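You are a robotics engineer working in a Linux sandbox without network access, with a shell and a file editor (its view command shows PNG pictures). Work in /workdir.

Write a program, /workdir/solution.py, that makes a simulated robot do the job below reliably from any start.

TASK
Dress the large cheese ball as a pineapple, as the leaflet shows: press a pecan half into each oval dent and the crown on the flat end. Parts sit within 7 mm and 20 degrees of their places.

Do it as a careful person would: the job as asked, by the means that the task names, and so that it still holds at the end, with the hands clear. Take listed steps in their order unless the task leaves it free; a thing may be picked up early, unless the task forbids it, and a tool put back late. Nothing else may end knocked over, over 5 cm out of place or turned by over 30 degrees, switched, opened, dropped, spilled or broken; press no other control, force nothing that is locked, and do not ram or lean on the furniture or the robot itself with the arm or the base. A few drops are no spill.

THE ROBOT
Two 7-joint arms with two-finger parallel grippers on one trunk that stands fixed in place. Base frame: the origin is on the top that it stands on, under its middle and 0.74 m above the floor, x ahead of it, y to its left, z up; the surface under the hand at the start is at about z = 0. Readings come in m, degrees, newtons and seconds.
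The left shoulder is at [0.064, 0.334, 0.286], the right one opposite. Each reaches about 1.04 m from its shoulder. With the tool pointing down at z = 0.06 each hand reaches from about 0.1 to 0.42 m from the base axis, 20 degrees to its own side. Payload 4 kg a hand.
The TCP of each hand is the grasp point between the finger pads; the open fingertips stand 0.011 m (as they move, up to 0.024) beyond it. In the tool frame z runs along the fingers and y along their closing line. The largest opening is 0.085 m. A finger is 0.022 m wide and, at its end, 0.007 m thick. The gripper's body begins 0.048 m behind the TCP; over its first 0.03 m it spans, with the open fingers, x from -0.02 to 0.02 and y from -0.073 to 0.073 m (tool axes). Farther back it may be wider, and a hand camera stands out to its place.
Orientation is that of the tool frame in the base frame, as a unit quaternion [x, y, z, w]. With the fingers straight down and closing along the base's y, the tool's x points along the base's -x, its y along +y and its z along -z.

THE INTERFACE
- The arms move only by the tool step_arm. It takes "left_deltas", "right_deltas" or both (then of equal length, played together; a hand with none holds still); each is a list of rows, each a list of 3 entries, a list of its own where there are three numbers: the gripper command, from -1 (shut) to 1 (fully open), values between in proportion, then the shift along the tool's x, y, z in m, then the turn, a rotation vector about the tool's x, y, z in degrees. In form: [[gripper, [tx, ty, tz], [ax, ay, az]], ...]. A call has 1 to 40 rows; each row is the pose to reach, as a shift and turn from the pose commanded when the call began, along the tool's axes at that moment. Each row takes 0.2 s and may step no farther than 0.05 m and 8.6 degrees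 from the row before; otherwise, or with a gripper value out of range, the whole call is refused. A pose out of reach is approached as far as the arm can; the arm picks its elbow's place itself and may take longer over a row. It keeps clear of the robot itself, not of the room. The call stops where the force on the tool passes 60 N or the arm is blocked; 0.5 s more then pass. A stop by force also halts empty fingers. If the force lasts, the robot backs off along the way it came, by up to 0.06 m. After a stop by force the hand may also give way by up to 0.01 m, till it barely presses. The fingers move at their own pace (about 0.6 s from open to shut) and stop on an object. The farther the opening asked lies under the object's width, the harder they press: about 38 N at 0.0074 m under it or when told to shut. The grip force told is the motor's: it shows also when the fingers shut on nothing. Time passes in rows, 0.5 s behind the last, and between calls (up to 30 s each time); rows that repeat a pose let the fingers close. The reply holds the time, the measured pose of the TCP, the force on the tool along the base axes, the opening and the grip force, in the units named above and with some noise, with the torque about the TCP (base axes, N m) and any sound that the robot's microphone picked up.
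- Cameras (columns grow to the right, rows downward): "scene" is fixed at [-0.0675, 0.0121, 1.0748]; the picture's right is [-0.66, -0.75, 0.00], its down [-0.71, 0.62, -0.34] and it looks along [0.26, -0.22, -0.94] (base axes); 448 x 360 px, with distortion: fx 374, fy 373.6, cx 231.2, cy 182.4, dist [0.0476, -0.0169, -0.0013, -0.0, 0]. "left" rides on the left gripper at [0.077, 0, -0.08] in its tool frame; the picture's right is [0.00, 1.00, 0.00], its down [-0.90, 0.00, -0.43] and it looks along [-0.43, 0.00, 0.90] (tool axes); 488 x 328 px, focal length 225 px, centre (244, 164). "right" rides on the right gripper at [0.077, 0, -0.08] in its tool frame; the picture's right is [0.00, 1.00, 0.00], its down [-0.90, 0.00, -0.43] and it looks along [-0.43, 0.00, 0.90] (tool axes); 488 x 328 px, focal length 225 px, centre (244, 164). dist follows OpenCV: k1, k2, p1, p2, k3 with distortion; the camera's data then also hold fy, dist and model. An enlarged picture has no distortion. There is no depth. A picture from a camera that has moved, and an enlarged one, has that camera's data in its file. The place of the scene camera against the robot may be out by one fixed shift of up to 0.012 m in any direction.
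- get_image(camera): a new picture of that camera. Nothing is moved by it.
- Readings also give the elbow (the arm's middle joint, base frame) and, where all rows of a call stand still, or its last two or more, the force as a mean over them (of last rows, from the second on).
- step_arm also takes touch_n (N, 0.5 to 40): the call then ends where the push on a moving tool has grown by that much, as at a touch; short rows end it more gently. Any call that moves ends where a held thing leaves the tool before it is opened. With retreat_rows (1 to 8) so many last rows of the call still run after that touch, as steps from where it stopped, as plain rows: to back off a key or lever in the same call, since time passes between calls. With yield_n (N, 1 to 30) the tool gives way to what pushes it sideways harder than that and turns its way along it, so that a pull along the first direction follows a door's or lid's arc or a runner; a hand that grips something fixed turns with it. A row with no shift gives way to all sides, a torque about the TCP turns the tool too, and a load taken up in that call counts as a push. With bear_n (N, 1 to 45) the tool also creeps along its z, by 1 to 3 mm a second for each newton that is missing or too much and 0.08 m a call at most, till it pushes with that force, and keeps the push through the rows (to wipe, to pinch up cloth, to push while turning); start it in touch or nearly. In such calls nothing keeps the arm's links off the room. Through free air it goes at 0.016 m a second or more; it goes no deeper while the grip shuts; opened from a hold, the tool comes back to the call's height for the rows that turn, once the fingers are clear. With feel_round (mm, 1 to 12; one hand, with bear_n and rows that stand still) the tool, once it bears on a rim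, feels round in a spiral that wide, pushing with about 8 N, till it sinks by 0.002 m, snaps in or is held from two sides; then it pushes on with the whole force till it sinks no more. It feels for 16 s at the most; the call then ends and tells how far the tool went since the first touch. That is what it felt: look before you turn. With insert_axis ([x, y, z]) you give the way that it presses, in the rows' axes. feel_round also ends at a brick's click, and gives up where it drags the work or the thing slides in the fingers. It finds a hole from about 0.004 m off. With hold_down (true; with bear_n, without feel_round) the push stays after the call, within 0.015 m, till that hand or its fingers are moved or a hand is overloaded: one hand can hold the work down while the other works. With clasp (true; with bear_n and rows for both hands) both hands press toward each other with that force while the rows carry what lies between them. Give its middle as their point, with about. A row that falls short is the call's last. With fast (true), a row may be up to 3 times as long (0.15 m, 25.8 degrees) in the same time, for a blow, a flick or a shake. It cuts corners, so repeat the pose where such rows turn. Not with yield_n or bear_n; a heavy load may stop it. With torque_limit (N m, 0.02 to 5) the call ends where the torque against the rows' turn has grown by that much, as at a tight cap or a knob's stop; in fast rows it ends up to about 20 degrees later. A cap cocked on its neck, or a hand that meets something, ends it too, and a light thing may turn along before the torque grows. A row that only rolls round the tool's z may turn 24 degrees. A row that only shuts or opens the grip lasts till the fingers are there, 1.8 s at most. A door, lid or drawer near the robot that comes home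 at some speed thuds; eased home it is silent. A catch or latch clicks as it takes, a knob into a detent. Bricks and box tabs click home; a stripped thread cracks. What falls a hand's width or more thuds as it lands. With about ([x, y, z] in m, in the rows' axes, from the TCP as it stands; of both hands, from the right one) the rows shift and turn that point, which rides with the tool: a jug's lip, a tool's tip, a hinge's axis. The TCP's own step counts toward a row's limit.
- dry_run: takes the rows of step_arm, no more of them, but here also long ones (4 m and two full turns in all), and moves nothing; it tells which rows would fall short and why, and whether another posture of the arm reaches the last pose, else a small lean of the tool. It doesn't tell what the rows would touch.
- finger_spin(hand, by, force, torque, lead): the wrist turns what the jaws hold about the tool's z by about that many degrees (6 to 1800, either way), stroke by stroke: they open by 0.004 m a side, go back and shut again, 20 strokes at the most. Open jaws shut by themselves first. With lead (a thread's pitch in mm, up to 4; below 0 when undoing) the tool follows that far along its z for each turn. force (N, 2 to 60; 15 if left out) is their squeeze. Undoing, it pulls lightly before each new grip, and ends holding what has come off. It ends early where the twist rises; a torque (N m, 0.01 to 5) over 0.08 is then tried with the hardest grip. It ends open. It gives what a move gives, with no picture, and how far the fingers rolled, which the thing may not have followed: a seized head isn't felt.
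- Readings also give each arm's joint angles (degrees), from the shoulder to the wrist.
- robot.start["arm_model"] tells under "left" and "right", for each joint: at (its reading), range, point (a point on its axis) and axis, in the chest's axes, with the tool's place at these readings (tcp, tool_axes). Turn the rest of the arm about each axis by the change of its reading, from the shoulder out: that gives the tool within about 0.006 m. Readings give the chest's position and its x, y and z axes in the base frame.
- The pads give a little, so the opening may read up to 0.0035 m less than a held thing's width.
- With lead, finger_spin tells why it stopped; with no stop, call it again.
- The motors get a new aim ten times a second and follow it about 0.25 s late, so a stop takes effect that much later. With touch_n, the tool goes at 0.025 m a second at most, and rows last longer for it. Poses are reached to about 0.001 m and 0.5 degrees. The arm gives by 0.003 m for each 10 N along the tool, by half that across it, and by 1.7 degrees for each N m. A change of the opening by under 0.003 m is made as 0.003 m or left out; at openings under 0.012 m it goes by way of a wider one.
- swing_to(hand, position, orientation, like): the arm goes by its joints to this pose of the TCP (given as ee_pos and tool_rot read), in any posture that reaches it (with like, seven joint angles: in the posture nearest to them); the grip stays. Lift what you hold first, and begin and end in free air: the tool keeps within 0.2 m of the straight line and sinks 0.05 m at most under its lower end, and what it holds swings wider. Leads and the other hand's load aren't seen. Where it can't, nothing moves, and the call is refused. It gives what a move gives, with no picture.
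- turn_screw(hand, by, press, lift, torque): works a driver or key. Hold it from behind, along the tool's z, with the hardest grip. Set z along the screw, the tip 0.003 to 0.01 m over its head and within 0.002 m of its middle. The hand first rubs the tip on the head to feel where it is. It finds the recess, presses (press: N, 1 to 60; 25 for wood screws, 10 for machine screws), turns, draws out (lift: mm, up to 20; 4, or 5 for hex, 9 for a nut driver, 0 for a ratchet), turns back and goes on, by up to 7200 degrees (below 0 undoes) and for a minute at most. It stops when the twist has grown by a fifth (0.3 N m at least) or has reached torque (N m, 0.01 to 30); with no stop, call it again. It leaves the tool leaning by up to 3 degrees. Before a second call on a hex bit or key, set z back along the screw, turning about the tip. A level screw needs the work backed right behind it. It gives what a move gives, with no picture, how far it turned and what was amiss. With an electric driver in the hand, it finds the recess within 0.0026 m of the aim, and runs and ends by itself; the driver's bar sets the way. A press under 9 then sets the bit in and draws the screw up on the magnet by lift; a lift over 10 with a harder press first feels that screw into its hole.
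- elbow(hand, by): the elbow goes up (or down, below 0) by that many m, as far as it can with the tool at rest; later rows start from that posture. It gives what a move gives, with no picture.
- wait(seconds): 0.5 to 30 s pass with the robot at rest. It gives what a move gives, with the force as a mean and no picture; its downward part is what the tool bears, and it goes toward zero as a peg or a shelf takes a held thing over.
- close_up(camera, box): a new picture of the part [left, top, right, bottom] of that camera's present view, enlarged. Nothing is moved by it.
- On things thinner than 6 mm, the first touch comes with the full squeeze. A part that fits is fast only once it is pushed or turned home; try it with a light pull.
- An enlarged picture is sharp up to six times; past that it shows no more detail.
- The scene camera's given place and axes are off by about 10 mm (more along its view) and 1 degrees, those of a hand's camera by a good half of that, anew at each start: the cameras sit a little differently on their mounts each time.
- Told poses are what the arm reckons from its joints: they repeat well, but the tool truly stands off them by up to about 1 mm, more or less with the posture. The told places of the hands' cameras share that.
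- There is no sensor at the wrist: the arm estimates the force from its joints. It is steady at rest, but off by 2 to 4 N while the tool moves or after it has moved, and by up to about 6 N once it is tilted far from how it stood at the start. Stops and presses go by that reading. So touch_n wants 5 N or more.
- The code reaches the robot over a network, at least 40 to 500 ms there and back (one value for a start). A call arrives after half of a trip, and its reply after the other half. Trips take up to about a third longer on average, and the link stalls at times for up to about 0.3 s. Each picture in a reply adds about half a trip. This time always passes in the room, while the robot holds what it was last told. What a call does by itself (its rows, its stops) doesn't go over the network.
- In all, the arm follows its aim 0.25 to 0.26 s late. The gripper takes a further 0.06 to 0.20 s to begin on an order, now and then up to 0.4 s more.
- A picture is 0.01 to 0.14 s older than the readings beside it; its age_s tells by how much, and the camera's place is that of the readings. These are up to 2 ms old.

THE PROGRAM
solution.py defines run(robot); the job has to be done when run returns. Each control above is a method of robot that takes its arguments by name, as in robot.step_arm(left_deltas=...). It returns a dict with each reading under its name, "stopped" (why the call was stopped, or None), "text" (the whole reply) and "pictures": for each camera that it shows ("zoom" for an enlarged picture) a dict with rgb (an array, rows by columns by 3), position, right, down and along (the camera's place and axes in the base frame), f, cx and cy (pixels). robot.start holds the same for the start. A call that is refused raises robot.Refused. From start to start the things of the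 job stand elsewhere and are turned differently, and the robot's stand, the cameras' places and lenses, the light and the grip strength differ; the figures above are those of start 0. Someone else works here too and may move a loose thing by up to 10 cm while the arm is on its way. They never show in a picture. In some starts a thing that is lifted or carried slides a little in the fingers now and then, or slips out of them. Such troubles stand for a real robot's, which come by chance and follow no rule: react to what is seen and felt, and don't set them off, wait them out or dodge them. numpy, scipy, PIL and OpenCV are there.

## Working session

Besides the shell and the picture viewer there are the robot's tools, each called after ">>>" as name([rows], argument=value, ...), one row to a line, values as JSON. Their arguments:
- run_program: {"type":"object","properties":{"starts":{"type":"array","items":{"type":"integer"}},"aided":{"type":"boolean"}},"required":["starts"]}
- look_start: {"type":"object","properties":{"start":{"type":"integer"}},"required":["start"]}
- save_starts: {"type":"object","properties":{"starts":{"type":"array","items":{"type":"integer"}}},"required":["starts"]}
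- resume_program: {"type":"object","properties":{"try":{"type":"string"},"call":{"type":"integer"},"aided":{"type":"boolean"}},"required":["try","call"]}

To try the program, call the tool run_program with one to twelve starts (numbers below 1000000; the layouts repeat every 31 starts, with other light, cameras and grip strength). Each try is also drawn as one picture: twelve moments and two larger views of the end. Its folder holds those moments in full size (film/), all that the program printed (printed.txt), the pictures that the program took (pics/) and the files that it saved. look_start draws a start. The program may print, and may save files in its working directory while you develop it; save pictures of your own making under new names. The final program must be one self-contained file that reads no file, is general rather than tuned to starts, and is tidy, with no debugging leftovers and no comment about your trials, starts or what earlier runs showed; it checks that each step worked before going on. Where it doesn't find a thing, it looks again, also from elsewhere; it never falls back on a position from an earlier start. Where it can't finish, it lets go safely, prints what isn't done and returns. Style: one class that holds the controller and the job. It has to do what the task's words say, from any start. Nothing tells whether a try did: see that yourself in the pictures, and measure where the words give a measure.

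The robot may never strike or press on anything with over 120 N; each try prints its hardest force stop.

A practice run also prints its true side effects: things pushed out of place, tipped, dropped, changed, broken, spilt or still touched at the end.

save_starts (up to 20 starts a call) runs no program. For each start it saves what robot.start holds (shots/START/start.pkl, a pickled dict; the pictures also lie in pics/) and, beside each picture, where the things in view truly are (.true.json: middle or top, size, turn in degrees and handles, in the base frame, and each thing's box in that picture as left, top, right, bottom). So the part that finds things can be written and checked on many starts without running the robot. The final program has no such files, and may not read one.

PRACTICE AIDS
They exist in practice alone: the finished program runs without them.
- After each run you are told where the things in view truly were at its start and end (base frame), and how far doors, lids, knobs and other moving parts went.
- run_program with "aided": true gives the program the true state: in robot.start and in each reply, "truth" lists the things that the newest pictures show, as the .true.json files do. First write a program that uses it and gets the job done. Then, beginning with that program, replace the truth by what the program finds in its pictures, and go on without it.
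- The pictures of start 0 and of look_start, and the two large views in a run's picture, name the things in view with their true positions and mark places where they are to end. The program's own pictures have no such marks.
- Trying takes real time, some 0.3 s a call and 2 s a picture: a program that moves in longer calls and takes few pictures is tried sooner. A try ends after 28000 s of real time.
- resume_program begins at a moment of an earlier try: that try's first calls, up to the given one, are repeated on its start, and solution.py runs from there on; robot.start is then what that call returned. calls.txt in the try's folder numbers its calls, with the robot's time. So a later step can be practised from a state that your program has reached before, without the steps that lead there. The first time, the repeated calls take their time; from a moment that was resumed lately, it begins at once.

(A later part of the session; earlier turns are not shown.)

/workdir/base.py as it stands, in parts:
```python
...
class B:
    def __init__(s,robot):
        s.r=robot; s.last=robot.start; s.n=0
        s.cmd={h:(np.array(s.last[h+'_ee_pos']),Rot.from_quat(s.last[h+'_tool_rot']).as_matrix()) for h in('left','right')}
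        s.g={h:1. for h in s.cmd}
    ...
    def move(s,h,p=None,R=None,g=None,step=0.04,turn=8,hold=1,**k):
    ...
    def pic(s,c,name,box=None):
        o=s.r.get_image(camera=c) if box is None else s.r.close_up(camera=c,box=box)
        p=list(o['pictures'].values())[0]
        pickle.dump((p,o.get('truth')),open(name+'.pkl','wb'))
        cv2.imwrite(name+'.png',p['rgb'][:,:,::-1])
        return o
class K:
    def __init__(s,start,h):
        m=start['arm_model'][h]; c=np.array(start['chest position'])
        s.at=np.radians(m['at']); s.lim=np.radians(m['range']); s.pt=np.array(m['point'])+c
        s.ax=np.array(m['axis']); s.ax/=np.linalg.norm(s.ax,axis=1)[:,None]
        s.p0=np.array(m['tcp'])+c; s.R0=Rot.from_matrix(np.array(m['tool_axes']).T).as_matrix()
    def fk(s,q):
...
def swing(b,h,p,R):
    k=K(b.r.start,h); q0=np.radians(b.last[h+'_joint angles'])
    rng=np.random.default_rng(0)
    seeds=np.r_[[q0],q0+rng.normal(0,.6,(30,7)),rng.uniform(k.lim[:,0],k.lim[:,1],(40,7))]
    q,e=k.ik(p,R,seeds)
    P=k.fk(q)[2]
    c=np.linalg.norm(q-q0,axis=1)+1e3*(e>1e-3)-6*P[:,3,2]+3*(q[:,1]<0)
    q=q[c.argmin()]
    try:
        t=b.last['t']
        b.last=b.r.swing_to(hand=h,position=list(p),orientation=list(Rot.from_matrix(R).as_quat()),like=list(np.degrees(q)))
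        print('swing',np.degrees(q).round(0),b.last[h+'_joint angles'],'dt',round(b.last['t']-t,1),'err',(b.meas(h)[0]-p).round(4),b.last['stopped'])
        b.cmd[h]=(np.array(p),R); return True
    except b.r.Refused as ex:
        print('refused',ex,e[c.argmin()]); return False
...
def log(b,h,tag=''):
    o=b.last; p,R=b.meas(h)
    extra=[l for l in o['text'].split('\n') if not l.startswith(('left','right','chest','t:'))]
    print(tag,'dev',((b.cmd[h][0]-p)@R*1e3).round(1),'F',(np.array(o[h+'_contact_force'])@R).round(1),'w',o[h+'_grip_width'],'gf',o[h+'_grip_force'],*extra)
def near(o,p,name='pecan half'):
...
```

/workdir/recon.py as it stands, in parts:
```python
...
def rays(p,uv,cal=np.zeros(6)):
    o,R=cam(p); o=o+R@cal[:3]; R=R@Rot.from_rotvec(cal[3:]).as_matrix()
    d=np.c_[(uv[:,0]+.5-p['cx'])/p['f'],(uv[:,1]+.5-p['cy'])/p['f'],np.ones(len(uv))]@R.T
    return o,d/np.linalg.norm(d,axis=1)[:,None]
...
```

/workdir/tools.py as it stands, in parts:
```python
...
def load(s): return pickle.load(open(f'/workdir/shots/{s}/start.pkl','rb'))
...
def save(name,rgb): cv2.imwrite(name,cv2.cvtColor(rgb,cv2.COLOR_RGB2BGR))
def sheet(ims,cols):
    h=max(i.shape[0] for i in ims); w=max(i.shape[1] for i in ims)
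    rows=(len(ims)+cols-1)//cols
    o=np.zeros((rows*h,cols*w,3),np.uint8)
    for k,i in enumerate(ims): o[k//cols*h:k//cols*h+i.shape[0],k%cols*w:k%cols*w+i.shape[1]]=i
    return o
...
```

View /workdir/v/a.png

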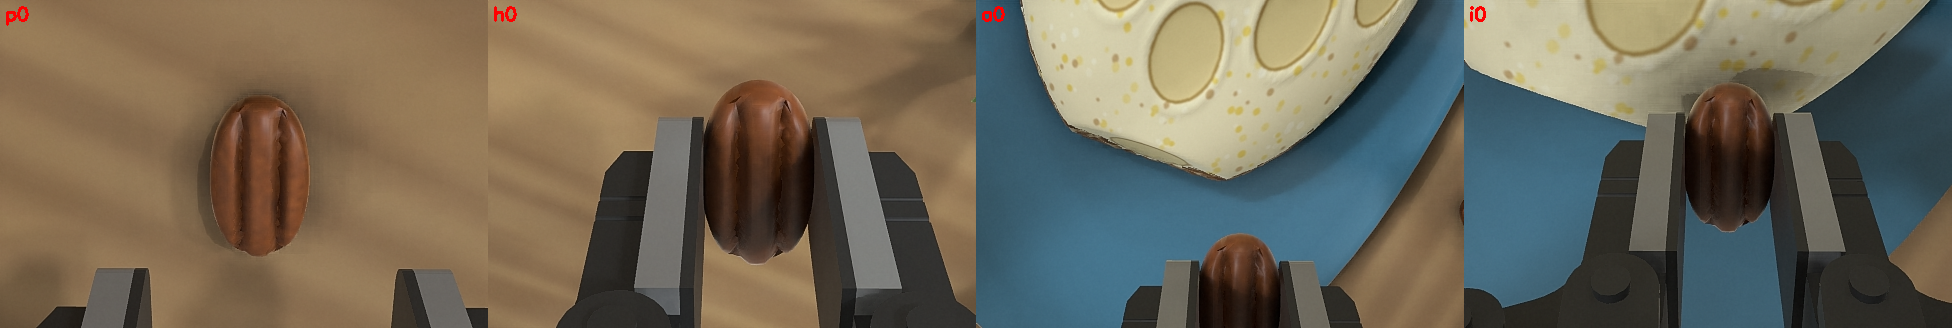

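```bash
cd /workdir; cat > t.py <<'EOF'
from recon2 import *
def hit(p,uv,ax,val,cal=np.zeros(6)):
    o,d=rays(p,np.array([uv],float),cal); d=d[0]; return (o+d*(val-o[ax])/d[ax]).round(3)
p=load(2)['pictures']['scene']; print(p['position'])
for uv in [(287,200),(336,30),(265,201),(310,205),(283,222),(283,210)]: print(uv,hit(p,uv,1,0))
p=load(11)['pictures']['scene']; print(p['position'])
for uv in [(345,245),(440,0),(302,245),(378,268)]: print(uv,hit(p,uv,1,0))
p=rd(5,'m1')
for uv in [(1513,580),(1411,602),(1460,600),(1433,785),(1466,520),(1466,545)]: print(uv,hit(p,((uv[0]-1172)/1.2,(uv[1]-394)/1.2),1,0))
cal=np.r_[np.array([-6.17,-.35,-4.3])*1e-3,np.radians([.08,.36,.07])]
p=rd(4,'leaf')
print('leaflet',hit(p,(124,89),2,0,cal),hit(p,(367,91),2,0,cal),hit(p,(117,268),2,.265,cal),hit(p,(369,268),2,.265,cal))
p=rd(5,'cr0')
for uv in [(219,33),(290,33),(219,92),(290,95),(160,195),(338,205),(263,308)]: print(uv,hit(p,uv,0,.498,cal))
ims=[]
for s in range(0,31):
    if s%2: continue
    st=load(s)
    im=st['pictures']['left' if s%4 else 'right']['rgb'].copy(); cv2.putText(im,str(s),(5,25),0,0.8,(255,0,0),2); ims.append(im)
save('v/a.png',sheet(ims,4))
EOF
python3 t.py
```

```text
[-0.4364  1.7872  0.6931]
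(287, 200) [0.003 0.    0.112]
(336, 30) [-0.153  0.     0.753]
(265, 201) [0.093 0.    0.097]
(310, 205) [-0.09   0.     0.102]
(283, 222) [0.016 0.    0.017]
(283, 210) [0.018 0.    0.068]
[-0.4075  0.8433  0.8225]
(345, 245) [-0.065  0.     0.136]
(440, 0) [-0.16   0.     0.677]
(302, 245) [0.044 0.    0.082]
(378, 268) [-0.149  0.     0.113]
(1513, 580) [0.086 0.    0.107]
(1411, 602) [-0.127  0.     0.091]
(1460, 600) [-0.008  0.     0.114]
(1433, 785) [-0.056  0.     0.362]
(1466, 520) [ 0.005  0.    -0.027]
(1466, 545) [0.005 0.    0.022]
leaflet [ 0.543 -0.424  0.   ] [0.546 0.005 0.   ] [ 0.688 -0.42   0.265] [ 0.69  -0.008  0.265]
(219, 33) [ 0.498 -0.512 -0.004]
(290, 33) [ 0.498 -0.483 -0.007]
(219, 92) [ 0.498 -0.512  0.021]
(290, 95) [ 0.498 -0.483  0.02 ]
(160, 195) [ 0.498 -0.532  0.063]
(338, 205) [ 0.498 -0.465  0.063]
(263, 308) [ 0.498 -0.495  0.101]
```

View /workdir/v/a.png

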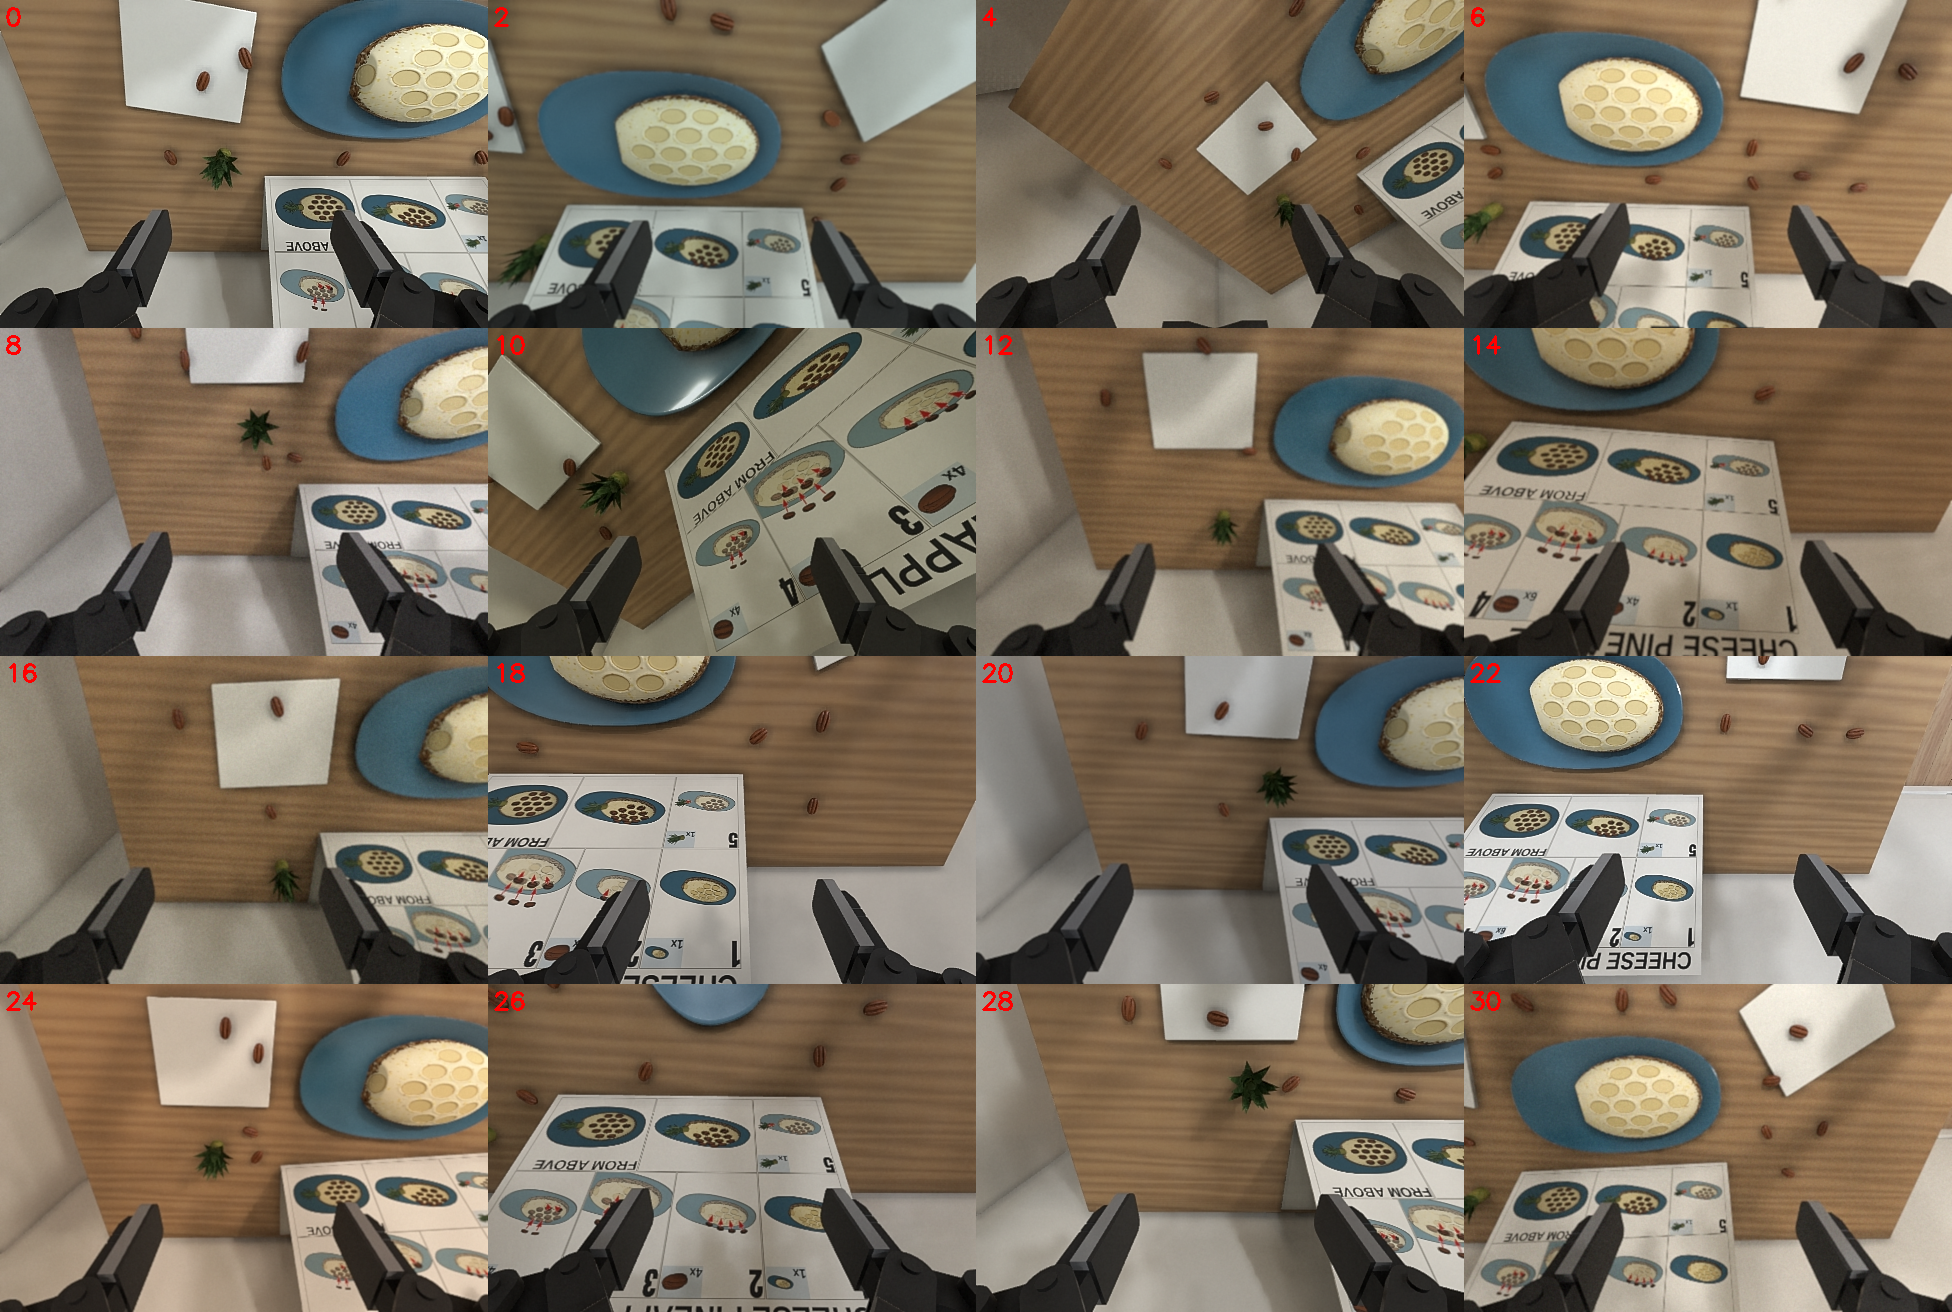

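```bash
cd /workdir; cat > t.py <<'EOF'
from recon2 import *
def hit(p,uv,z=0):
    o,d=rays(p,np.array([uv],float)); d=d[0]; return (o+d*(z-o[2])/d[2])[:2]
# far right corner of table, leaflet's front right corner
for s,c,l in [(0,(88,251),(265,177)),(4,(296,293),(381,176)),(8,(130,229),(300,157)),(12,(122,241),(289,172)),(16,(117,243),(320,177)),(20,(127,232),(294,162)),(24,(103,238),(281,181)),(28,(98,225),(320,136))]:
    p=load(s)['pictures']['right']; print(s,hit(p,c),hit(p,l),hit(p,c)-hit(p,l))
p=load(0)['pictures']['right']
for z in (-.74,-.64): print(z,hit(p,(58,203),z),hit(p,(0,245),z))
p=load(0)['pictures']['scene']
print([hit(p,u) for u in [(432,132),(205,358),(270,12)]])
p=load(25)['pictures']['scene']
print([hit(p,u) for u in [(80,137),(70,358),(425,218),(318,90)]])
p=load(22)['pictures']['left']
print([hit(p,u,-.74) for u in [(446,131),(487,133)]],hit(p,(405,217)))
p=load(4)['pictures']['right']
print(hit(p,(245,290),0),hit(p,(245,290),-.74))
EOF
python3 t.py
```

```text
0 [ 0.7403 -0.815 ] [ 0.5465 -0.4158] [ 0.1939 -0.3992]
4 [ 1.0067 -0.2717] [ 0.618  -0.1266] [ 0.3886 -0.1451]
8 [ 0.6959 -0.7684] [ 0.5035 -0.3737] [ 0.1924 -0.3947]
12 [ 0.7415 -0.8041] [ 0.5408 -0.3904] [ 0.2008 -0.4137]
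16 [ 0.73   -0.8739] [ 0.5544 -0.4238] [ 0.1757 -0.45  ]
20 [ 0.6859 -0.7756] [ 0.5008 -0.3916] [ 0.1851 -0.384 ]
24 [ 0.6994 -0.8241] [ 0.5446 -0.4147] [ 0.1548 -0.4094]
28 [ 0.686  -0.6974] [ 0.4905 -0.26  ] [ 0.1954 -0.4374]
-0.74 [ 1.1359 -1.5781] [ 1.4759 -2.089 ]
-0.64 [ 1.0644 -1.4778] [ 1.374 -1.943]
[array([-0.0712, -0.8405]), array([-0.1005,  0.1298]), array([ 0.6275, -0.7824])]
[array([0.6979, 0.4778]), array([-0.1394,  0.483 ]), array([-0.0692, -0.7965]), array([ 0.6752, -0.719 ])]
[array([0.7533, 1.0949]), array([0.7648, 1.3228])] [0.7388 0.3898]
[ 0.9938 -0.4206] [ 2.0432 -0.4111]
```

```bash
mkdir -p /workdir/src; cd /workdir/src; cat > 00_head.py <<'EOF'
"""Dress the cheese ball as a pineapple: 14 pecan halves, row by row, then the crown.

Lengths are in metres. A pose is a pair (position, rotation matrix) in the base frame.
"""
import cv2
import numpy as np
from scipy.ndimage import map_coordinates
from scipy.optimize import least_squares
from scipy.spatial.transform import Rotation

HANDS = ("left", "right")
OTHER = {"left": "right", "right": "left"}
UP = np.array([0.0, 0.0, 1.0])
DOWN = np.diag([-1.0, 1.0, -1.0])  # fingers straight down, closing along y

# The hand.
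FULL_OPENING = 0.085
CAMERA_AT = np.array([0.077, 0.0, -0.08])
CAMERA_AXES = Rotation.from_matrix(np.array([[0, 1, 0], [-0.9, 0, -0.43], [-0.43, 0, 0.9]]).T).as_matrix()
HAND_SPHERES = np.array([  # x, y, z, radius in the tool frame
    [0, 0, -0.078, 0.034], [0, 0.046, -0.088, 0.025], [0, -0.046, -0.088, 0.025],
    [0, 0, -0.128, 0.041], [0, 0, -0.165, 0.040], [0, 0, -0.205, 0.040], [0, 0, -0.250, 0.042],
    [0.080, 0, -0.104, 0.026], [-0.041, 0, -0.113, 0.024],
    [0.055, 0.024, -0.164, 0.028], [0.055, -0.024, -0.164, 0.028]])

# The mast of the robot's head, as capsules: one end, other end, radius.
MAST = [((0, 0, 0), (0, 0, 0.05), 0.054), ((-0.125, 0, 0.103), (0.075, 0, 0.103), 0.031),
        ((0, 0, 0.11), (-0.16, 0, 0.80), 0.024), ((-0.16, -0.05, 0.95), (-0.16, 0.05, 0.95), 0.16)]

# The ball in the platter's frame (x towards the flat end), in the leaflet's order.
# Each dent: x, y, z in mm, then pitch and roll of its floor in degrees.
DENTS = [(-25.6, 0, 56.6, 1.6, 0), (-67.6, 0, 54.3, -8.7, 0),
         (16.4, 0, 51.8, 12.2, 0), (-109.7, 0, 43.4, -23.0, 0),
         (-46.6, 25.8, 52.8, -3.6, -17.0), (-46.6, -25.8, 52.8, -3.6, 17.0),
         (-4.6, 25.8, 51.5, 7.1, -17.2), (-4.6, -25.8, 51.5, 7.1, 17.2),
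         (-88.5, 25.7, 46.2, -15.6, -19.5), (-88.5, -25.7, 46.2, -15.6, 19.5),
         (-25.6, 48.5, 42.6, 1.9, -36.3), (-25.6, -48.5, 42.6, 1.9, 36.3),
         (-67.4, 48.6, 39.6, -9.8, -38.8), (-67.4, -48.6, 39.6, -9.8, 38.8)]
DENT_RADII = (0.0165, 0.0100)
SEAT = (60.2, 0, 26.7, 57.0, 0)  # the round mark on the flat end
BALL_CENTRE = np.array([-0.032, 0.0, 0.012])
BALL_RADII = np.array([0.107, 0.068, 0.046])
PLATTER_RADII = np.array([0.18, 0.10])

# The leaflet leans back from its front edge; the wall stands behind it.
LEAFLET_WIDTH = 0.42
LEAFLET_LENGTH = 0.30
LEAFLET_LEAN = np.radians(28.3)
WALL_BEHIND_LEAFLET = 0.21


class Setback(Exception):
    """A step could not be done as planned."""


class PineappleDresser:
    """Controls both arms and does the job."""

EOF
cat > 10_motion.py <<'EOF'
    # ------------------------------------------------------------------ geometry

    @staticmethod
    def turn(axes, degrees):
        return Rotation.from_euler(axes, degrees, degrees=True).as_matrix()

    @staticmethod
    def unit(v):
        return v / np.linalg.norm(v, axis=-1, keepdims=True)

    @staticmethod
    def heading(v):
        return np.degrees(np.arctan2(v[1], v[0]))

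    @staticmethod
    def angle(a, b):
        """Degrees between two unit vectors."""
        return np.degrees(np.arccos(np.clip(a @ b, -1, 1)))

    @staticmethod
    def to_segment(points, a, b):
        a, along = np.asarray(a, float), np.subtract(b, a)
        share = np.clip((points - a) @ along / max(along @ along, 1e-12), 0, 1)
        return np.linalg.norm(points - a - share[..., None] * along, axis=-1)

    @staticmethod
    def tip_reach(opening):
        """How far the fingertips stand beyond the TCP at this opening."""
        return 0.0238 - 0.0571 * (1 - np.sqrt(1 - ((opening / 2 - 0.0046) / 0.0571) ** 2))

    @staticmethod
    def backed(pose, distance):
        """The pose drawn back along the fingers."""
        return pose[0] - distance * pose[1][:, 2], pose[1]

    def on_ball(self, place):
        """The pose of a dent or of the crown's seat, with z along its outward normal."""
        origin, axes = self.platter
        return origin + axes @ (np.array(place[:3]) / 1000), axes @ self.turn("yx", place[3:])

    # ------------------------------------------------------------------ kinematics

    def read_chain(self, hand):
        model, chest = self.robot.start["arm_model"][hand], np.array(self.robot.start["chest position"])
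        axis = self.unit(np.array(model["axis"]))
        skew = np.array([np.cross(np.eye(3), a) for a in axis])
        return {"at": np.radians(model["at"]), "limits": np.radians(model["range"]), "axis": axis,
                "skew": skew, "skew2": skew @ skew, "point": np.array(model["point"]) + chest,
                "tcp": np.array(model["tcp"]) + chest,
                "tool": Rotation.from_matrix(np.array(model["tool_axes"]).T).as_matrix()}

    def forward(self, hand, q):
        """TCP, tool axes, joint points and joint axes for each row of joint angles."""
        chain, q = self.chain[hand], np.atleast_2d(q)
        change = (q - chain["at"])[..., None, None]
        turns = np.eye(3) + np.sin(change) * chain["skew"] + (1 - np.cos(change)) * chain["skew2"]
        rot, shift = np.broadcast_to(np.eye(3), (len(q), 3, 3)), np.zeros((len(q), 3))
        points, axes = np.empty((len(q), 7, 3)), np.empty((len(q), 7, 3))
        for i in range(7):
            points[:, i] = rot @ chain["point"][i] + shift
            axes[:, i] = rot @ chain["axis"][i]
            rot = rot @ turns[:, i]
            shift = points[:, i] - rot @ chain["point"][i]
        return rot @ chain["tcp"] + shift, rot @ chain["tool"], points, axes

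    def inverse(self, hand, pose, q, steps):
        """Damped least squares from each row of q; also tells which rows reach the pose."""
        q = np.array(q, ndmin=2)
        for _ in range(steps):
            tcp, tool, points, axes = self.forward(hand, q)
            twist = Rotation.from_matrix(pose[1] @ tool.transpose(0, 2, 1)).as_rotvec()
            error = np.c_[pose[0] - tcp, 0.3 * twist]
            if np.abs(error).max() < 1e-4:
                break
            jac = np.concatenate([np.cross(axes, tcp[:, None] - points), 0.3 * axes], 2)
            gram = jac.transpose(0, 2, 1) @ jac + 1e-4 * np.eye(6)
            step = (jac @ np.linalg.solve(gram, error[..., None]))[..., 0]
            q += step * np.minimum(1, 0.4 / (np.abs(step).max(1) + 1e-9))[:, None]
        return q, np.linalg.norm(error, axis=1) < 1e-3

    def seeds(self, hand, pose):
        """Rough postures for a pose: the elbow swung about the shoulder-wrist line, on each joint branch."""
        chain = self.chain[hand]
        shoulder, wrist = chain["point"][1], pose[0] - 0.309 * pose[1][:, 2]
        span = np.linalg.norm(wrist - shoulder)
        if not 0.22 < span < 0.733:
            return np.empty((0, 7))
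        line = (wrist - shoulder) / span
        along = (0.421 ** 2 - 0.314 ** 2 + span ** 2) / (2 * span)
        side = self.unit(np.cross(line, UP + [1e-3, 0, 0]))
        swivel = np.radians(np.arange(-88, 89, 11))[:, None]
        elbow = shoulder + along * line + np.sqrt(0.421 ** 2 - along ** 2) * (
            np.cos(swivel) * np.cross(side, line) + np.sin(swivel) * side)
        upper, fore = self.unit(elbow - shoulder), self.unit(wrist - elbow)
        upper, fore = np.tile(upper, (4, 1)), np.tile(fore, (4, 1))
        fingers = np.broadcast_to(pose[1][:, 2], upper.shape)
        branch = np.repeat([[1, 1], [1, -1], [-1, 1], [-1, -1]], len(swivel), 0)
        q = np.zeros((len(upper), 7))
        links = (np.broadcast_to(UP, upper.shape), upper, fore, fingers)
        for k, sign in enumerate((branch[:, :1], 1, branch[:, 1:])):
            axes = self.forward(hand, q)[3]
            q[:, 2 * k] = self.angle_about(axes[:, 2 * k + 1], sign * np.cross(links[k], links[k + 1]), axes[:, 2 * k])
            axes = self.forward(hand, q)[3]
            q[:, 2 * k + 1] = self.angle_about(links[k], links[k + 1], axes[:, 2 * k + 1])
        _, tool, _, axes = self.forward(hand, q)
        q[:, 6] = self.angle_about(tool[:, :, 0], np.broadcast_to(pose[1][:, 0], upper.shape), axes[:, 6])
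        return q

    @staticmethod
    def angle_about(a, b, axis):
        """Radians that turn a onto b about the axis, row by row."""
        flat = (a * b).sum(1) - (a * axis).sum(1) * (b * axis).sum(1)
        return np.arctan2((np.cross(a, b) * axis).sum(1), flat)

    def joint_room(self, hand, q):
        limits = self.chain[hand]["limits"]
        return np.degrees(np.minimum(q - limits[:, 0], limits[:, 1] - q)).min(-1)

    # ------------------------------------------------------------------ clearance

    def body(self, hand, q, opening):
        """The arm as spheres: 6 for the fingers, then hand, wrist, forearm, elbow and upper arm."""
        tcp, tool, points, axes = self.forward(hand, q)
        half, tip = opening / 2, self.tip_reach(opening)
        fingers = [[0, s * y, z, r] for y, z, r in ((half + 0.002, tip - 0.011, 0.012),
                                                    (half + 0.008, tip - 0.036, 0.015),
                                                    (half + 0.018, tip - 0.062, 0.022)) for s in (1, -1)]
        local = np.r_[fingers, HAND_SPHERES]
        centres = [tcp[:, None] + local[:, :3] @ tool.transpose(0, 2, 1)]
        radii = list(local[:, 3])
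        for joint, inner, width, count, radius in ((5, 3, 0.018, 5, 0.044), (3, 1, 0.030, 7, 0.050)):
            centres.append(points[:, joint, None] + np.array([[width], [-width]]) * axes[:, joint, None])
            share = np.arange(1, count + 1)[:, None] / (count + 1)
            centres.append(points[:, joint, None] + share * (points[:, inner] - points[:, joint])[:, None])
            radii += [radius] * (count + 2)
        return np.concatenate(centres, 1), np.array(radii)

    def to_leaflet(self, points):
        """A lower bound of the distance to the leaflet with its stand."""
        back, across, height = np.moveaxis((points - self.leaflet[0]) @ self.leaflet[1], -1, 0)
        face = height * np.sin(LEAFLET_LEAN) - back * np.cos(LEAFLET_LEAN)
        slope = height * np.cos(LEAFLET_LEAN) + back * np.sin(LEAFLET_LEAN)
        beyond = np.where(face > 0, slope - LEAFLET_LENGTH, height - LEAFLET_LENGTH * np.cos(LEAFLET_LEAN))
        gaps = np.stack([face, beyond, np.abs(across) - LEAFLET_WIDTH / 2])
        return np.linalg.norm(np.maximum(gaps, 0), axis=0) + np.minimum(gaps.max(0), 0)

    def to_platter_rim(self, points):
        """Roughly the distance in plan to the platter's outline, negative inside."""
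        local = ((points - self.platter[0]) @ self.platter[1])[..., :2]
        scale = (np.abs(local / PLATTER_RADII) ** 2.4).sum(-1) ** (1 / 2.4) + 1e-9
        return np.linalg.norm(local, axis=-1) * (1 - 1 / scale)

    def to_low_things(self, points):
        """Distance to the table with its boards, to the platter and to the ball."""
        distance = points[..., 2] - 0.008
        if self.platter is None:
            return distance - 0.06
        local = (points - self.platter[0]) @ self.platter[1] - BALL_CENTRE
        scale = np.linalg.norm(local / (BALL_RADII + 0.007), axis=-1) + 1e-9
        ball = scale * (scale - 1) / (np.linalg.norm(local / (BALL_RADII + 0.007) ** 2, axis=-1) + 1e-9)
        platter = np.maximum(self.to_platter_rim(points), points[..., 2] - 0.016)
        return np.minimum(distance, np.minimum(ball, platter))

    def to_fixtures(self, points):
        """Distance to the leaflet, the wall, the mast and the two arm columns."""
        wall = WALL_BEHIND_LEAFLET - (points - self.leaflet[0]) @ self.leaflet[1][:, 0]
        found = [self.to_leaflet(points), wall, points[..., 0] + 0.45, 1.05 - np.abs(points[..., 1])]
        found += [self.to_segment(points, a, b) - radius for a, b, radius in MAST]
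        return np.min(found, 0)

    def to_column(self, hand, points):
        shoulder = self.chain[hand]["point"][1]
        foot = np.r_[self.chain[hand]["point"][0, :2], 0.0]
        return np.minimum(self.to_segment(points, foot, foot + 0.25 * UP) - 0.052,
                          np.linalg.norm(points - shoulder, axis=-1) - 0.072)

    def clearance(self, hand, q, opening, working=False, beside=None):
        """The least gap around the arm. Working fingers may come close to the work.

        beside is the posture of the other arm; without it only that arm's column counts.
        """
        centres, radii = self.body(hand, q, opening)
        work = self.to_low_things(centres)
        if self.crown_axis is not None:
            work = np.minimum(work, self.to_segment(centres, *self.crown_axis) - 0.031)
        if working:
            work[:, :6] = 1.0
        gap = np.minimum(np.minimum(work, self.to_fixtures(centres)), self.to_column(OTHER[hand], centres))
        gap[:, :-7] = np.minimum(gap[:, :-7], self.to_column(hand, centres[:, :-7]))
        folded = np.linalg.norm(centres[:, :19, None] - centres[:, None, -9:], axis=-1) - radii[-9:]
        gap[:, :19] = np.minimum(gap[:, :19], folded.min(-1))
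        if beside is not None:
            others, sizes = self.body(OTHER[hand], beside, self.opening[OTHER[hand]])
            gap = np.minimum(gap, (np.linalg.norm(centres[:, :, None] - others, axis=-1) - sizes).min(-1) - 0.012)
        return (gap - radii).min(1)

    # ------------------------------------------------------------------ planning

    def joints(self, hand):
        return np.radians(self.state[hand + "_joint angles"])

    @staticmethod
    def between(start, end, step=0.04, degrees=8.0):
        """Evenly spaced poses on the straight way from start to end."""
        twist = Rotation.from_matrix(start[1].T @ end[1]).as_rotvec()
        count = int(np.ceil(max(np.linalg.norm(end[0] - start[0]) / step,
                                np.degrees(np.linalg.norm(twist)) / degrees, 1e-6)))
        return [(start[0] + share * (end[0] - start[0]), start[1] @ Rotation.from_rotvec(share * twist).as_matrix())
                for share in np.arange(1, count + 1) / count]

    def follow(self, hand, q, poses, opening, beside=None):
        """Track straight moves through the poses from each posture; gives the least gap and joint room."""
        gap, room = np.ones(len(q)), np.full(len(q), 180.0)
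        for start, end in zip(poses, poses[1:]):
            for pose in self.between(start, end, 0.035, 14.0):
                moved, reached = self.inverse(hand, pose, q, 5)
                smooth = reached & (np.abs(moved - q).max(1) < 0.6)
                q = moved
                gap = np.minimum(gap, self.clearance(hand, q, opening, True, beside))
                room = np.minimum(room, np.where(smooth, self.joint_room(hand, q), -1))
        return gap, room

    def plan(self, hand, poses, opening=None, start=None):
        """The best posture at poses[0] from which straight moves lead through the rest.

        Gives a dict with the hand, the poses, the posture and its cost, or None.
        """
        opening = self.opening[hand] if opening is None else opening
        start = self.joints(hand) if start is None else start
        seeds = self.seeds(hand, poses[0])
        if not len(seeds):
            return None
        seeds = seeds[self.joint_room(hand, seeds) > 0]
        q, reached = self.inverse(hand, poses[0], np.r_[[start], seeds], 12)
        q = q[reached & (self.joint_room(hand, q) > 5)]
        if len(q):
            gap = self.clearance(hand, q, opening)
            q, gap = q[gap > 0.008], gap[gap > 0.008]
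        if not len(q):
            return None
        later_gap, room = self.follow(hand, q, poses, opening)
        gap, room = np.minimum(gap, later_gap), np.minimum(room, self.joint_room(hand, q))
        change = np.abs(q - start) * [1, 1, 1, 1, 0.8, 0.8, 0.6]
        cost = (change.max(1) + 0.2 * change.sum(1) + 4 * (0.71 - self.forward(hand, q)[2][:, 3, 2])
                + 100 * np.maximum(0, 0.02 - gap) + 0.15 * np.maximum(0, 16 - room) + 0.7 * (q[:, 1] < 0))
        cost[(gap < 0.004) | (room < 5)] = np.inf
        best = cost.argmin()
        if np.isinf(cost[best]):
            return None
        return {"hand": hand, "poses": poses, "q": q[best], "cost": cost[best], "gap": gap[best]}

    @staticmethod
    def cheapest(plans):
        return min((plan for plan in plans if plan), key=lambda plan: plan["cost"], default=None)

    def route(self, hand, goal):
        """Joint waypoints from the present posture to the goal (RRT-connect with shortcuts), or None."""
        start, beside, opening = self.joints(hand), self.joints(OTHER[hand]), self.opening[hand]
        ends = np.array([start, goal])
        end_gaps = self.clearance(hand, ends, opening, beside=beside)

        def free_part(a, b):
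            q = np.linspace(a, b, int(np.abs(b - a).max() / 0.035) + 2)
            away = np.abs(q[:, None] - ends).max(-1)
            need = np.minimum(0.028, (end_gaps - 0.002 + 0.05 * away).min(1))
            blocked = np.flatnonzero(self.clearance(hand, q, opening, beside=beside) < need)
            return (b, True) if not len(blocked) else (q[max(blocked[0] - 2, 0)], False)

        if free_part(start, goal)[1]:
            return [goal]
        limits = self.chain[hand]["limits"] + [0.12, -0.12]
        trees = [[(start, None)], [(goal, None)]]
        for attempt in range(1500):
            spread = 0.25 + attempt / 300
            target = start + self.random.uniform() * (goal - start) + self.random.normal(0, spread, 7)
            target = np.clip(target, limits[:, 0], limits[:, 1])
            for tree in trees if attempt % 2 else trees[::-1]:
                nearest = min(tree, key=lambda node: np.abs(node[0] - target).sum())
                target, joined = free_part(nearest[0], target)
                tree.append((target, nearest))
            if joined:
                break
        else:
            return None
        halves = [[], []]
        for half, tree in zip(halves, trees):
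            node = tree[-1]
            while node:
                half.append(node[0])
                node = node[1]
        path = halves[0][::-1] + halves[1][1:]
        path = [a + share * (b - a) for a, b in zip(path, path[1:]) for share in (0, 1 / 3, 2 / 3)] + [goal]
        waypoints, here = [], 0
        while here < len(path) - 1:
            here = next(k for k in range(len(path) - 1, here, -1)
                        if k == here + 1 or free_part(path[here], path[k])[1])
            waypoints.append(path[here])
        return waypoints

    def hops(self, hand, a, b):
        """Split a joint move into hops in which the tool stays near a straight line."""
        tcp = self.forward(hand, np.linspace(a, b, 12))[0]
        sag = min(tcp[0, 2], tcp[-1, 2]) - tcp[:, 2].min()
        if np.abs(b - a).max() < 1.6 and sag < 0.025 and self.to_segment(tcp, tcp[0], tcp[-1]).max() < 0.1:
            return [b]
        return self.hops(hand, a, (a + b) / 2) + self.hops(hand, (a + b) / 2, b)

    # ------------------------------------------------------------------ moving

    def pose(self, hand):
        return (np.array(self.state[hand + "_ee_pos"]),
                Rotation.from_quat(self.state[hand + "_tool_rot"]).as_matrix())

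    def swing(self, hand, pose, q):
        try:
            self.state = self.robot.swing_to(hand=hand, position=pose[0].tolist(), like=np.degrees(q).tolist(),
                                             orientation=Rotation.from_matrix(pose[1]).as_quat().tolist())
        except self.robot.Refused as refusal:
            raise Setback(f"swing refused: {refusal}") from refusal
        self.aim[hand] = pose
        self.check_arrival(hand, 0.004)

    def check_arrival(self, hand, within):
        position, axes = self.pose(hand)
        off = np.linalg.norm(position - self.aim[hand][0])
        twisted = Rotation.from_matrix(axes.T @ self.aim[hand][1]).magnitude() > 0.06
        if self.state["stopped"] or off > within or twisted:
            self.aim[hand] = position, axes
            raise Setback(f"the {hand} hand did not arrive: {self.state['stopped'] or 'it fell short'}")

    def go(self, plan):
        """Bring the arm to the first pose of a plan, with the other arm out of its way."""
        hand, goal = plan["hand"], plan["q"]
        if not self.has_room(plan, self.joints(OTHER[hand])):
            self.park(OTHER[hand], plan)
        waypoints = self.route(hand, goal)
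        if waypoints is None:
            self.park(OTHER[hand], plan)
            waypoints = self.route(hand, goal)
        self.travel(hand, waypoints, plan["poses"][0])

    def travel(self, hand, waypoints, pose):
        if waypoints is None:
            raise Setback(f"no free way for the {hand} arm")
        path = [self.joints(hand)] + waypoints
        hops = [q for a, b in zip(path, path[1:]) for q in self.hops(hand, a, b)]
        for q in hops[:-1]:
            tcp, tool = self.forward(hand, q)[:2]
            self.swing(hand, (tcp[0], tool[0]), q)
        self.swing(hand, pose, hops[-1])

    def has_room(self, plan, beside):
        hand, q = plan["hand"], plan["q"][None]
        gap = min(self.clearance(hand, q, self.opening[hand], True, beside)[0],
                  self.follow(hand, q, plan["poses"], self.opening[hand], beside)[0][0])
        return gap >= min(plan["gap"] - 0.004, 0.025)

    def park(self, hand, wanted=None):
        """Fold the arm up beside its column, where it leaves room for the other arm's plan."""
        side, shoulder = (1 if hand == "left" else -1), self.chain[hand]["point"][1]
        plans = []
        for bearing, penalty in ((75, 0), (105, 0.5), (45, 1), (135, 2), (10, 3), (-25, 4)):
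            outward = self.turn("z", side * bearing)
            position = shoulder + outward @ [0.28, 0, 0.07]
            plan = self.cheapest(self.plan(hand, [(position, outward @ self.turn("z", roll) @ DOWN)])
                                 for roll in (0, 90, -90, 180))
            if plan and plan["gap"] > 0.03 and (wanted is None or self.has_room(wanted, plan["q"])):
                plans.append(dict(plan, cost=plan["cost"] + 1.5 * penalty))
        for plan in sorted(plans, key=lambda plan: plan["cost"]):
            waypoints = self.route(hand, plan["q"])
            if waypoints:
                return self.travel(hand, waypoints, plan["poses"][0])
        raise Setback(f"nowhere to park the {hand} arm")

    def glide(self, hand, *poses, opening=None, step=0.03, rest=1, within=0.003, **options):
        """Move straight through the poses, then rest for some rows; without poses only the fingers move."""
        if opening is not None:
            self.opening[hand] = opening
        start = self.aim[hand]
        path = [p for a, b in zip((start,) + poses, poses) for p in self.between(a, b, step)]
        path += [poses[-1] if poses else start] * rest
        command = 2 * self.opening[hand] / FULL_OPENING - 1
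        for first in range(0, len(path), 40):
            origin, axes = self.aim[hand]
            part = path[first:first + 40]
            rows = [[command, (axes.T @ (position - origin)).tolist(),
                     Rotation.from_matrix(axes.T @ tool).as_rotvec(degrees=True).tolist()] for position, tool in part]
            try:
                self.state = self.robot.step_arm(**{hand + "_deltas": rows}, **options)
            except self.robot.Refused as refusal:
                raise Setback(f"move refused: {refusal}") from refusal
            self.aim[hand] = part[-1]
            self.check_arrival(hand, within)

    def set_opening(self, hand, opening):
        if abs(opening - self.opening[hand]) > 1e-4:
            self.glide(hand, opening=opening, rest=4, within=0.012)
        return self.state[hand + "_grip_width"]

EOF
cat > 05_init.py <<'EOF'
    def __init__(self, robot):
        self.robot = robot
        self.state = robot.start
        self.random = np.random.default_rng(1)
        self.chain = {hand: self.read_chain(hand) for hand in HANDS}
        self.aim = {hand: self.pose(hand) for hand in HANDS}
        self.opening = {hand: FULL_OPENING for hand in HANDS}
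        self.mount_error = {hand: np.zeros(6) for hand in HANDS}
        self.leaflet = None  # pose of the middle of its front edge, x towards the wall
        self.platter = None  # pose of its middle on the table
        self.crown_axis = None  # both ends of the crown's core, for keeping clear of it

EOF
cd ..; cat src/00_head.py src/05_init.py src/10_motion.py > sol_core.py; cat > t.py <<'EOF'
from tools import *
from sol_core import *
import time
np.set_printoptions(precision=3,suppress=True,linewidth=150)
class Fake: pass
r=Fake(); r.start=load(0)
d=PineappleDresser(r)
d.leaflet=(np.array([.544,-.21,0]),np.eye(3)); d.platter=(np.array([.361,-.223,0]),d.turn('z',-92))
for h in HANDS:
    pose=(np.array([.4,-.1,.15]),d.turn('z',40)@d.turn('y',20)@DOWN)
    q=d.seeds(h,pose); tcp,R,_,_=d.forward(h,q); print(np.abs(tcp-pose[0]).max(),np.abs(R-pose[1]).max())
    t=time.time(); p=d.plan(h,[pose,d.backed(pose,-.05)]); print(time.time()-t,p and (np.degrees(p['q']),p['cost'],p['gap']))
    t=time.time(); w=d.route(h,p['q']); print(time.time()-t,w and np.degrees(w))
for c in [(.127,-.407),(0,-.39),(-.02,-.31),(.166,-.213),(-.098,.11),(.1,-.55),(.0,.2)]:
  for h in HANDS:
    t=time.time(); ok=[]
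    for tilt in (0,15,30,42):
      n=0
      for az in range(0,360,20):
        for flip in (0,180):
          R=d.turn('z',az)@d.turn('y',tilt)@d.turn('z',flip)@DOWN
          g=(np.r_[c,0.003]-.024*R[:,2],R)
          n+=bool(d.plan(h,[d.backed(g,.09),g],.034))
      ok.append(n)
    print(c,h,ok,round(time.time()-t,2))
EOF
python3 t.py
```

```text
0.022918546529375222 8.431824619703487e-05
0.012212038040161133 (array([ 44.205,  42.149,   6.576,  77.883, -26.365,  66.524, 112.844]), np.float64(1.3918468882148665), np.float64(0.08820467793611084))
0.0028257369995117188 [[ 44.205  42.149   6.576  77.883 -26.365  66.524 112.844]]
0.02578694258912914 0.0001329984044106436
0.011078596115112305 (array([  54.799,   40.308,   33.089,   87.829,  -15.891,   77.581, -158.491]), np.float64(1.459483400631011), np.float64(0.0882048607183756))
1.651200771331787 [[  58.163   59.792   72.808  121.944    5.83    49.476 -166.68 ]
 [  93.521   81.303   51.368   93.141   41.461   53.337 -163.724]
 [  69.37    49.991   44.092   84.429    2.122   62.972 -159.73 ]
 [  54.799   40.308   33.089   87.829  -15.891   77.581 -158.491]]
(0.127, -0.407) left [0, 0, 2, 3] 0.41
(0.127, -0.407) right [0, 0, 4, 15] 0.68
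(0, -0.39) left [0, 0, 2, 2] 0.43
(0, -0.39) right [0, 0, 0, 14] 0.69
(-0.02, -0.31) left [0, 0, 4, 6] 0.91
(-0.02, -0.31) right [0, 0, 0, 12] 0.65
(0.166, -0.213) left [28, 25, 19, 10] 1.45
(0.166, -0.213) right [0, 0, 15, 10] 0.82
(-0.098, 0.11) left [28, 6, 6, 8] 1.29
(-0.098, 0.11) right [28, 20, 16, 6] 1.66
(0.1, -0.55) left [0, 0, 0, 2] 0.18
(0.1, -0.55) right [0, 14, 18, 22] 1.56
(0.0, 0.2) left [0, 0, 7, 10] 0.69
(0.0, 0.2) right [24, 22, 17, 14] 1.49
```

```bash
cd /workdir; cat > dev_base.py <<'EOF'

import pickle, time, traceback
np.set_printoptions(suppress=True,precision=4,linewidth=160)
class Dev(PineappleDresser):
    def rawpic(s,h,name,pt=None,rad=None):
        if pt is None: o=s.robot.get_image(camera=h)
        else:
            p,R=s.pose(h); c=(R@CAMERA_AXES).T@(np.array(pt)-p-R@CAMERA_AT); u=244+225*c[0]/c[2]; v=164+225*c[1]/c[2]; r=225*rad/c[2]
            o=s.robot.close_up(camera=h,box=[float(max(0,u-r*1.488)),float(max(0,v-r)),float(min(488,u+r*1.488)),float(min(328,v+r))])
        p=list(o['pictures'].values())[0]
        pickle.dump((p,o.get('truth'),{k:v for k,v in o.items() if k not in('pictures','truth','text')}),open(name+'.pkl','wb'))
        return o
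    def log(s,h,tag=''):
        o=s.state; p,R=s.pose(h)
        extra=[l for l in o['text'].split('\n') if not l.startswith(('left','right','chest','t:'))]
        print(tag,'dev',((s.aim[h][0]-p)@R*1e3).round(1),'F',(np.array(o[h+'_contact_force'])@R).round(1),'w',o[h+'_grip_width'],'gf',o[h+'_grip_force'],*extra)
    def near(s,o,p,name='pecan half'):
        T=[t for t in o['truth'] if t['name']==name]
        if not T: return None
        t=min(T,key=lambda t:np.linalg.norm(np.array(t['centre'])-p)); return t['centre'],t['yaw'],t['tilt']
EOF
cat > mk.sh <<'EOF'
#!/bin/bash
cd /workdir; cat src/[0-8]*.py > sol_core.py; cat sol_core.py dev_base.py $1 > solution.py; python3 -c "import ast;ast.parse(open('solution.py').read())"
EOF
chmod +x mk.sh; cat > dev1.py <<'EOF'
def run(robot):
    d=Dev(robot); h='right'
    d.leaflet=(np.array([.544,-.21,0]),np.eye(3)); d.platter=(np.array([.361,-.223,0]),d.turn('z',-92.3))
    d.crown_axis=(np.array([.498,-.497,.02]),np.array([.498,-.497,.075]))
    for k,(pc,yaw,di,zt) in enumerate([([.503,-.594,0],25,0,.001),([.37,-.524,.008],-26,12,.0025)]):
        pc=np.array(pc); d.set_opening(h,.034)
        pl=d.cheapest(d.plan(h,[(pc+[0,0,.1],R),(pc+[0,0,.024+zt],R)]) for R in (d.turn('z',yaw)@DOWN,d.turn('z',yaw+180)@DOWN))
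        d.go(pl); print(np.degrees(pl['q']).round(),d.state[h+'_joint angles'])
        d.glide(h,pl['poses'][1]); d.set_opening(h,.015); d.log(h,'grip'); d.glide(h,pl['poses'][0])
        c,Rd=d.on_ball(DENTS[di]); n=Rd[:,2]
        pl=d.cheapest(d.plan(h,[(c+n*.08,R),(c+n*.024,R)]) for R in (Rd@DOWN,Rd@d.turn('z',180)@DOWN))
        d.go(pl); print(np.degrees(pl['q']).round(),d.state[h+'_joint angles'],pl['gap']); R=pl['poses'][0][1]
        d.rawpic(h,f'a{k}',c,.05)
        for z in (4,2,1,0,-1,-2,-3,-4,-5):
            d.glide(h,(c+n*(.024+zt+z*1e-3),R),rest=3,within=.01); d.log(h,z)
        o=d.rawpic(h,f'i{k}',c,.03); print(d.near(o,c),c+n*.0045)
        d.glide(h,(c+n*(.024+zt),R),rest=3,within=.01); d.log(h,'back')
        d.glide(h,(c+n*(.024+zt+.001),R),rest=3,within=.01); d.log(h,'pull')
        d.set_opening(h,.024); d.log(h,'open')
        d.glide(h,pl['poses'][0])
        o=d.rawpic(h,f'r{k}',c,.03); print(d.near(o,c),c+n*.0045,d.state['t'])
EOF
./mk.sh dev1.py
```

```text
(no output)
```

>>> run_program(starts=[0], aided=true)

```text
start 0: the program crashed; ended at 24 s after 15 calls; force stops 1, the hardest at 60 N; side effects: dress ball is still touched; dress pecan5 is still touched; picture: runs/007_start0/film.png
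truly, at the start (base frame, m): large cheese ball middle [0.361, -0.223, 0.029], turned -92.0 degrees; pecan half middle [0.399, -0.002, 0.005], turned -148.0 degrees; pecan half middle [0.337, -0.458, 0.013], turned 23.0 degrees; pecan half middle [0.371, 0.065, 0.009], turned -85.0 degrees; pecan half middle [0.166, -0.213, 0.005], turned -157.0 degrees; pecan half middle [0.448, 0.013, 0.005], turned 107.0 degrees; pecan half middle [0.503, -0.594, 0.005], turned -155.0 degrees; pecan half middle [0.415, 0.065, 0.005], turned 32.0 degrees; pecan half middle [0.504, -0.276, 0.005], turned -28.0 degrees; pecan half middle [0.359, 0.248, 0.005], turned 56.0 degrees; pecan half middle [0.5, -0.023, 0.005], turned 40.0 degrees; pecan half middle [0.188, -0.01, 0.005], turned 31.0 degrees; pecan half middle [0.37, -0.524, 0.013], turned -26.0 degrees; pineapple crown middle [0.498, -0.497, 0.05], turned 180.0 degrees; pecan board middle [0.344, -0.548, 0.004], turned -99.0 degrees; leaflet middle [0.636, -0.21, 0.133], turned -90.0 degrees
truly, at the end (base frame, m): large cheese ball middle [0.361, -0.223, 0.029], turned -92.0 degrees; pecan half middle [0.399, -0.002, 0.005], turned -148.0 degrees; pecan half middle [0.337, -0.458, 0.013], turned 23.0 degrees; pecan half middle [0.371, 0.065, 0.009], turned -85.0 degrees; pecan half middle [0.166, -0.213, 0.005], turned -157.0 degrees; pecan half middle [0.448, 0.013, 0.005], turned 107.0 degrees; pecan half middle [0.363, -0.198, 0.061], turned -92.0 degrees; pecan half middle [0.415, 0.065, 0.005], turned 32.0 degrees; pecan half middle [0.504, -0.276, 0.005], turned -28.0 degrees; pecan half middle [0.359, 0.248, 0.005], turned 56.0 degrees; pecan half middle [0.5, -0.023, 0.005], turned 40.0 degrees; pecan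 half middle [0.188, -0.01, 0.005], turned 31.0 degrees; pineapple crown middle [0.498, -0.497, 0.05], turned 180.0 degrees; leaflet middle [0.636, -0.21, 0.133], turned -90.0 degrees; pecan board middle [0.287, 0.124, 0.004], turned -92.0 degrees; pecan board middle [0.344, -0.548, 0.004], turned -99.0 degrees
[ -12.   43.   32.   90.  -26.   55. -103.] [-11.5, 42.9, 32.5, 90.1, -26.6, 54.7, -102.6]
grip dev [ 0.3  0.1 -0.5] F [-0.4  2.2 -1.1] w 0.0169 gf 6.7
[  22.   17.    0.  123.   -2.   39. -112.] [23.4, 16.9, 1.8, 123.4, -3.0, 38.8, -111.8] 0.04719535697790293
4 dev [-0.4 -0.3  0. ] F [-1.3  0.1  1.5] w 0.0169 gf 6.8
2 dev [-0.3  0.  -0.1] F [-0.8  0.6  0.1] w 0.0169 gf 6.8
1 dev [-0.3  0.   0.2] F [-0.7  0.7  0. ] w 0.0169 gf 6.3
0 dev [-0.4 -0.1  0.8] F [-0.4  1.3 -1.3] w 0.0169 gf 6.8
-1 dev [-0.4  0.   0.7] F [-0.3  1.4 -2.5] w 0.0169 gf 6.7
-2 dev [-0.2  0.2  1.2] F [-0.6 -0.6 -0.2] w 0.0169 gf 6.4
Traceback (most recent call last):
  File "solution.py", line 504, in run
    d.glide(h,(c+n*(.024+zt+z*1e-3),R),rest=3,within=.01); d.log(h,z)
    ~~~~~~~^^^^^^^^^^^^^^^^^^^^^^^^^^^^^^^^^^^^^^^^^^^^^^
  File "solution.py", line 463, in glide
    self.check_arrival(hand, within)
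    ~~~~~~~~~~~~~~~~~~^^^^^^^^^^^^^^
  File "solution.py", line 399, in check_arrival
    raise Setback(f"the {hand} hand did not arrive: {self.state['stopped'] or 'it fell short'}")
<run_path>.Setback: the right hand did not arrive: stopped in row 4 (right hand): the force on the tool passed its limit at 60 N (the readings are from after the stop); the commanded pose is now the measured one
```

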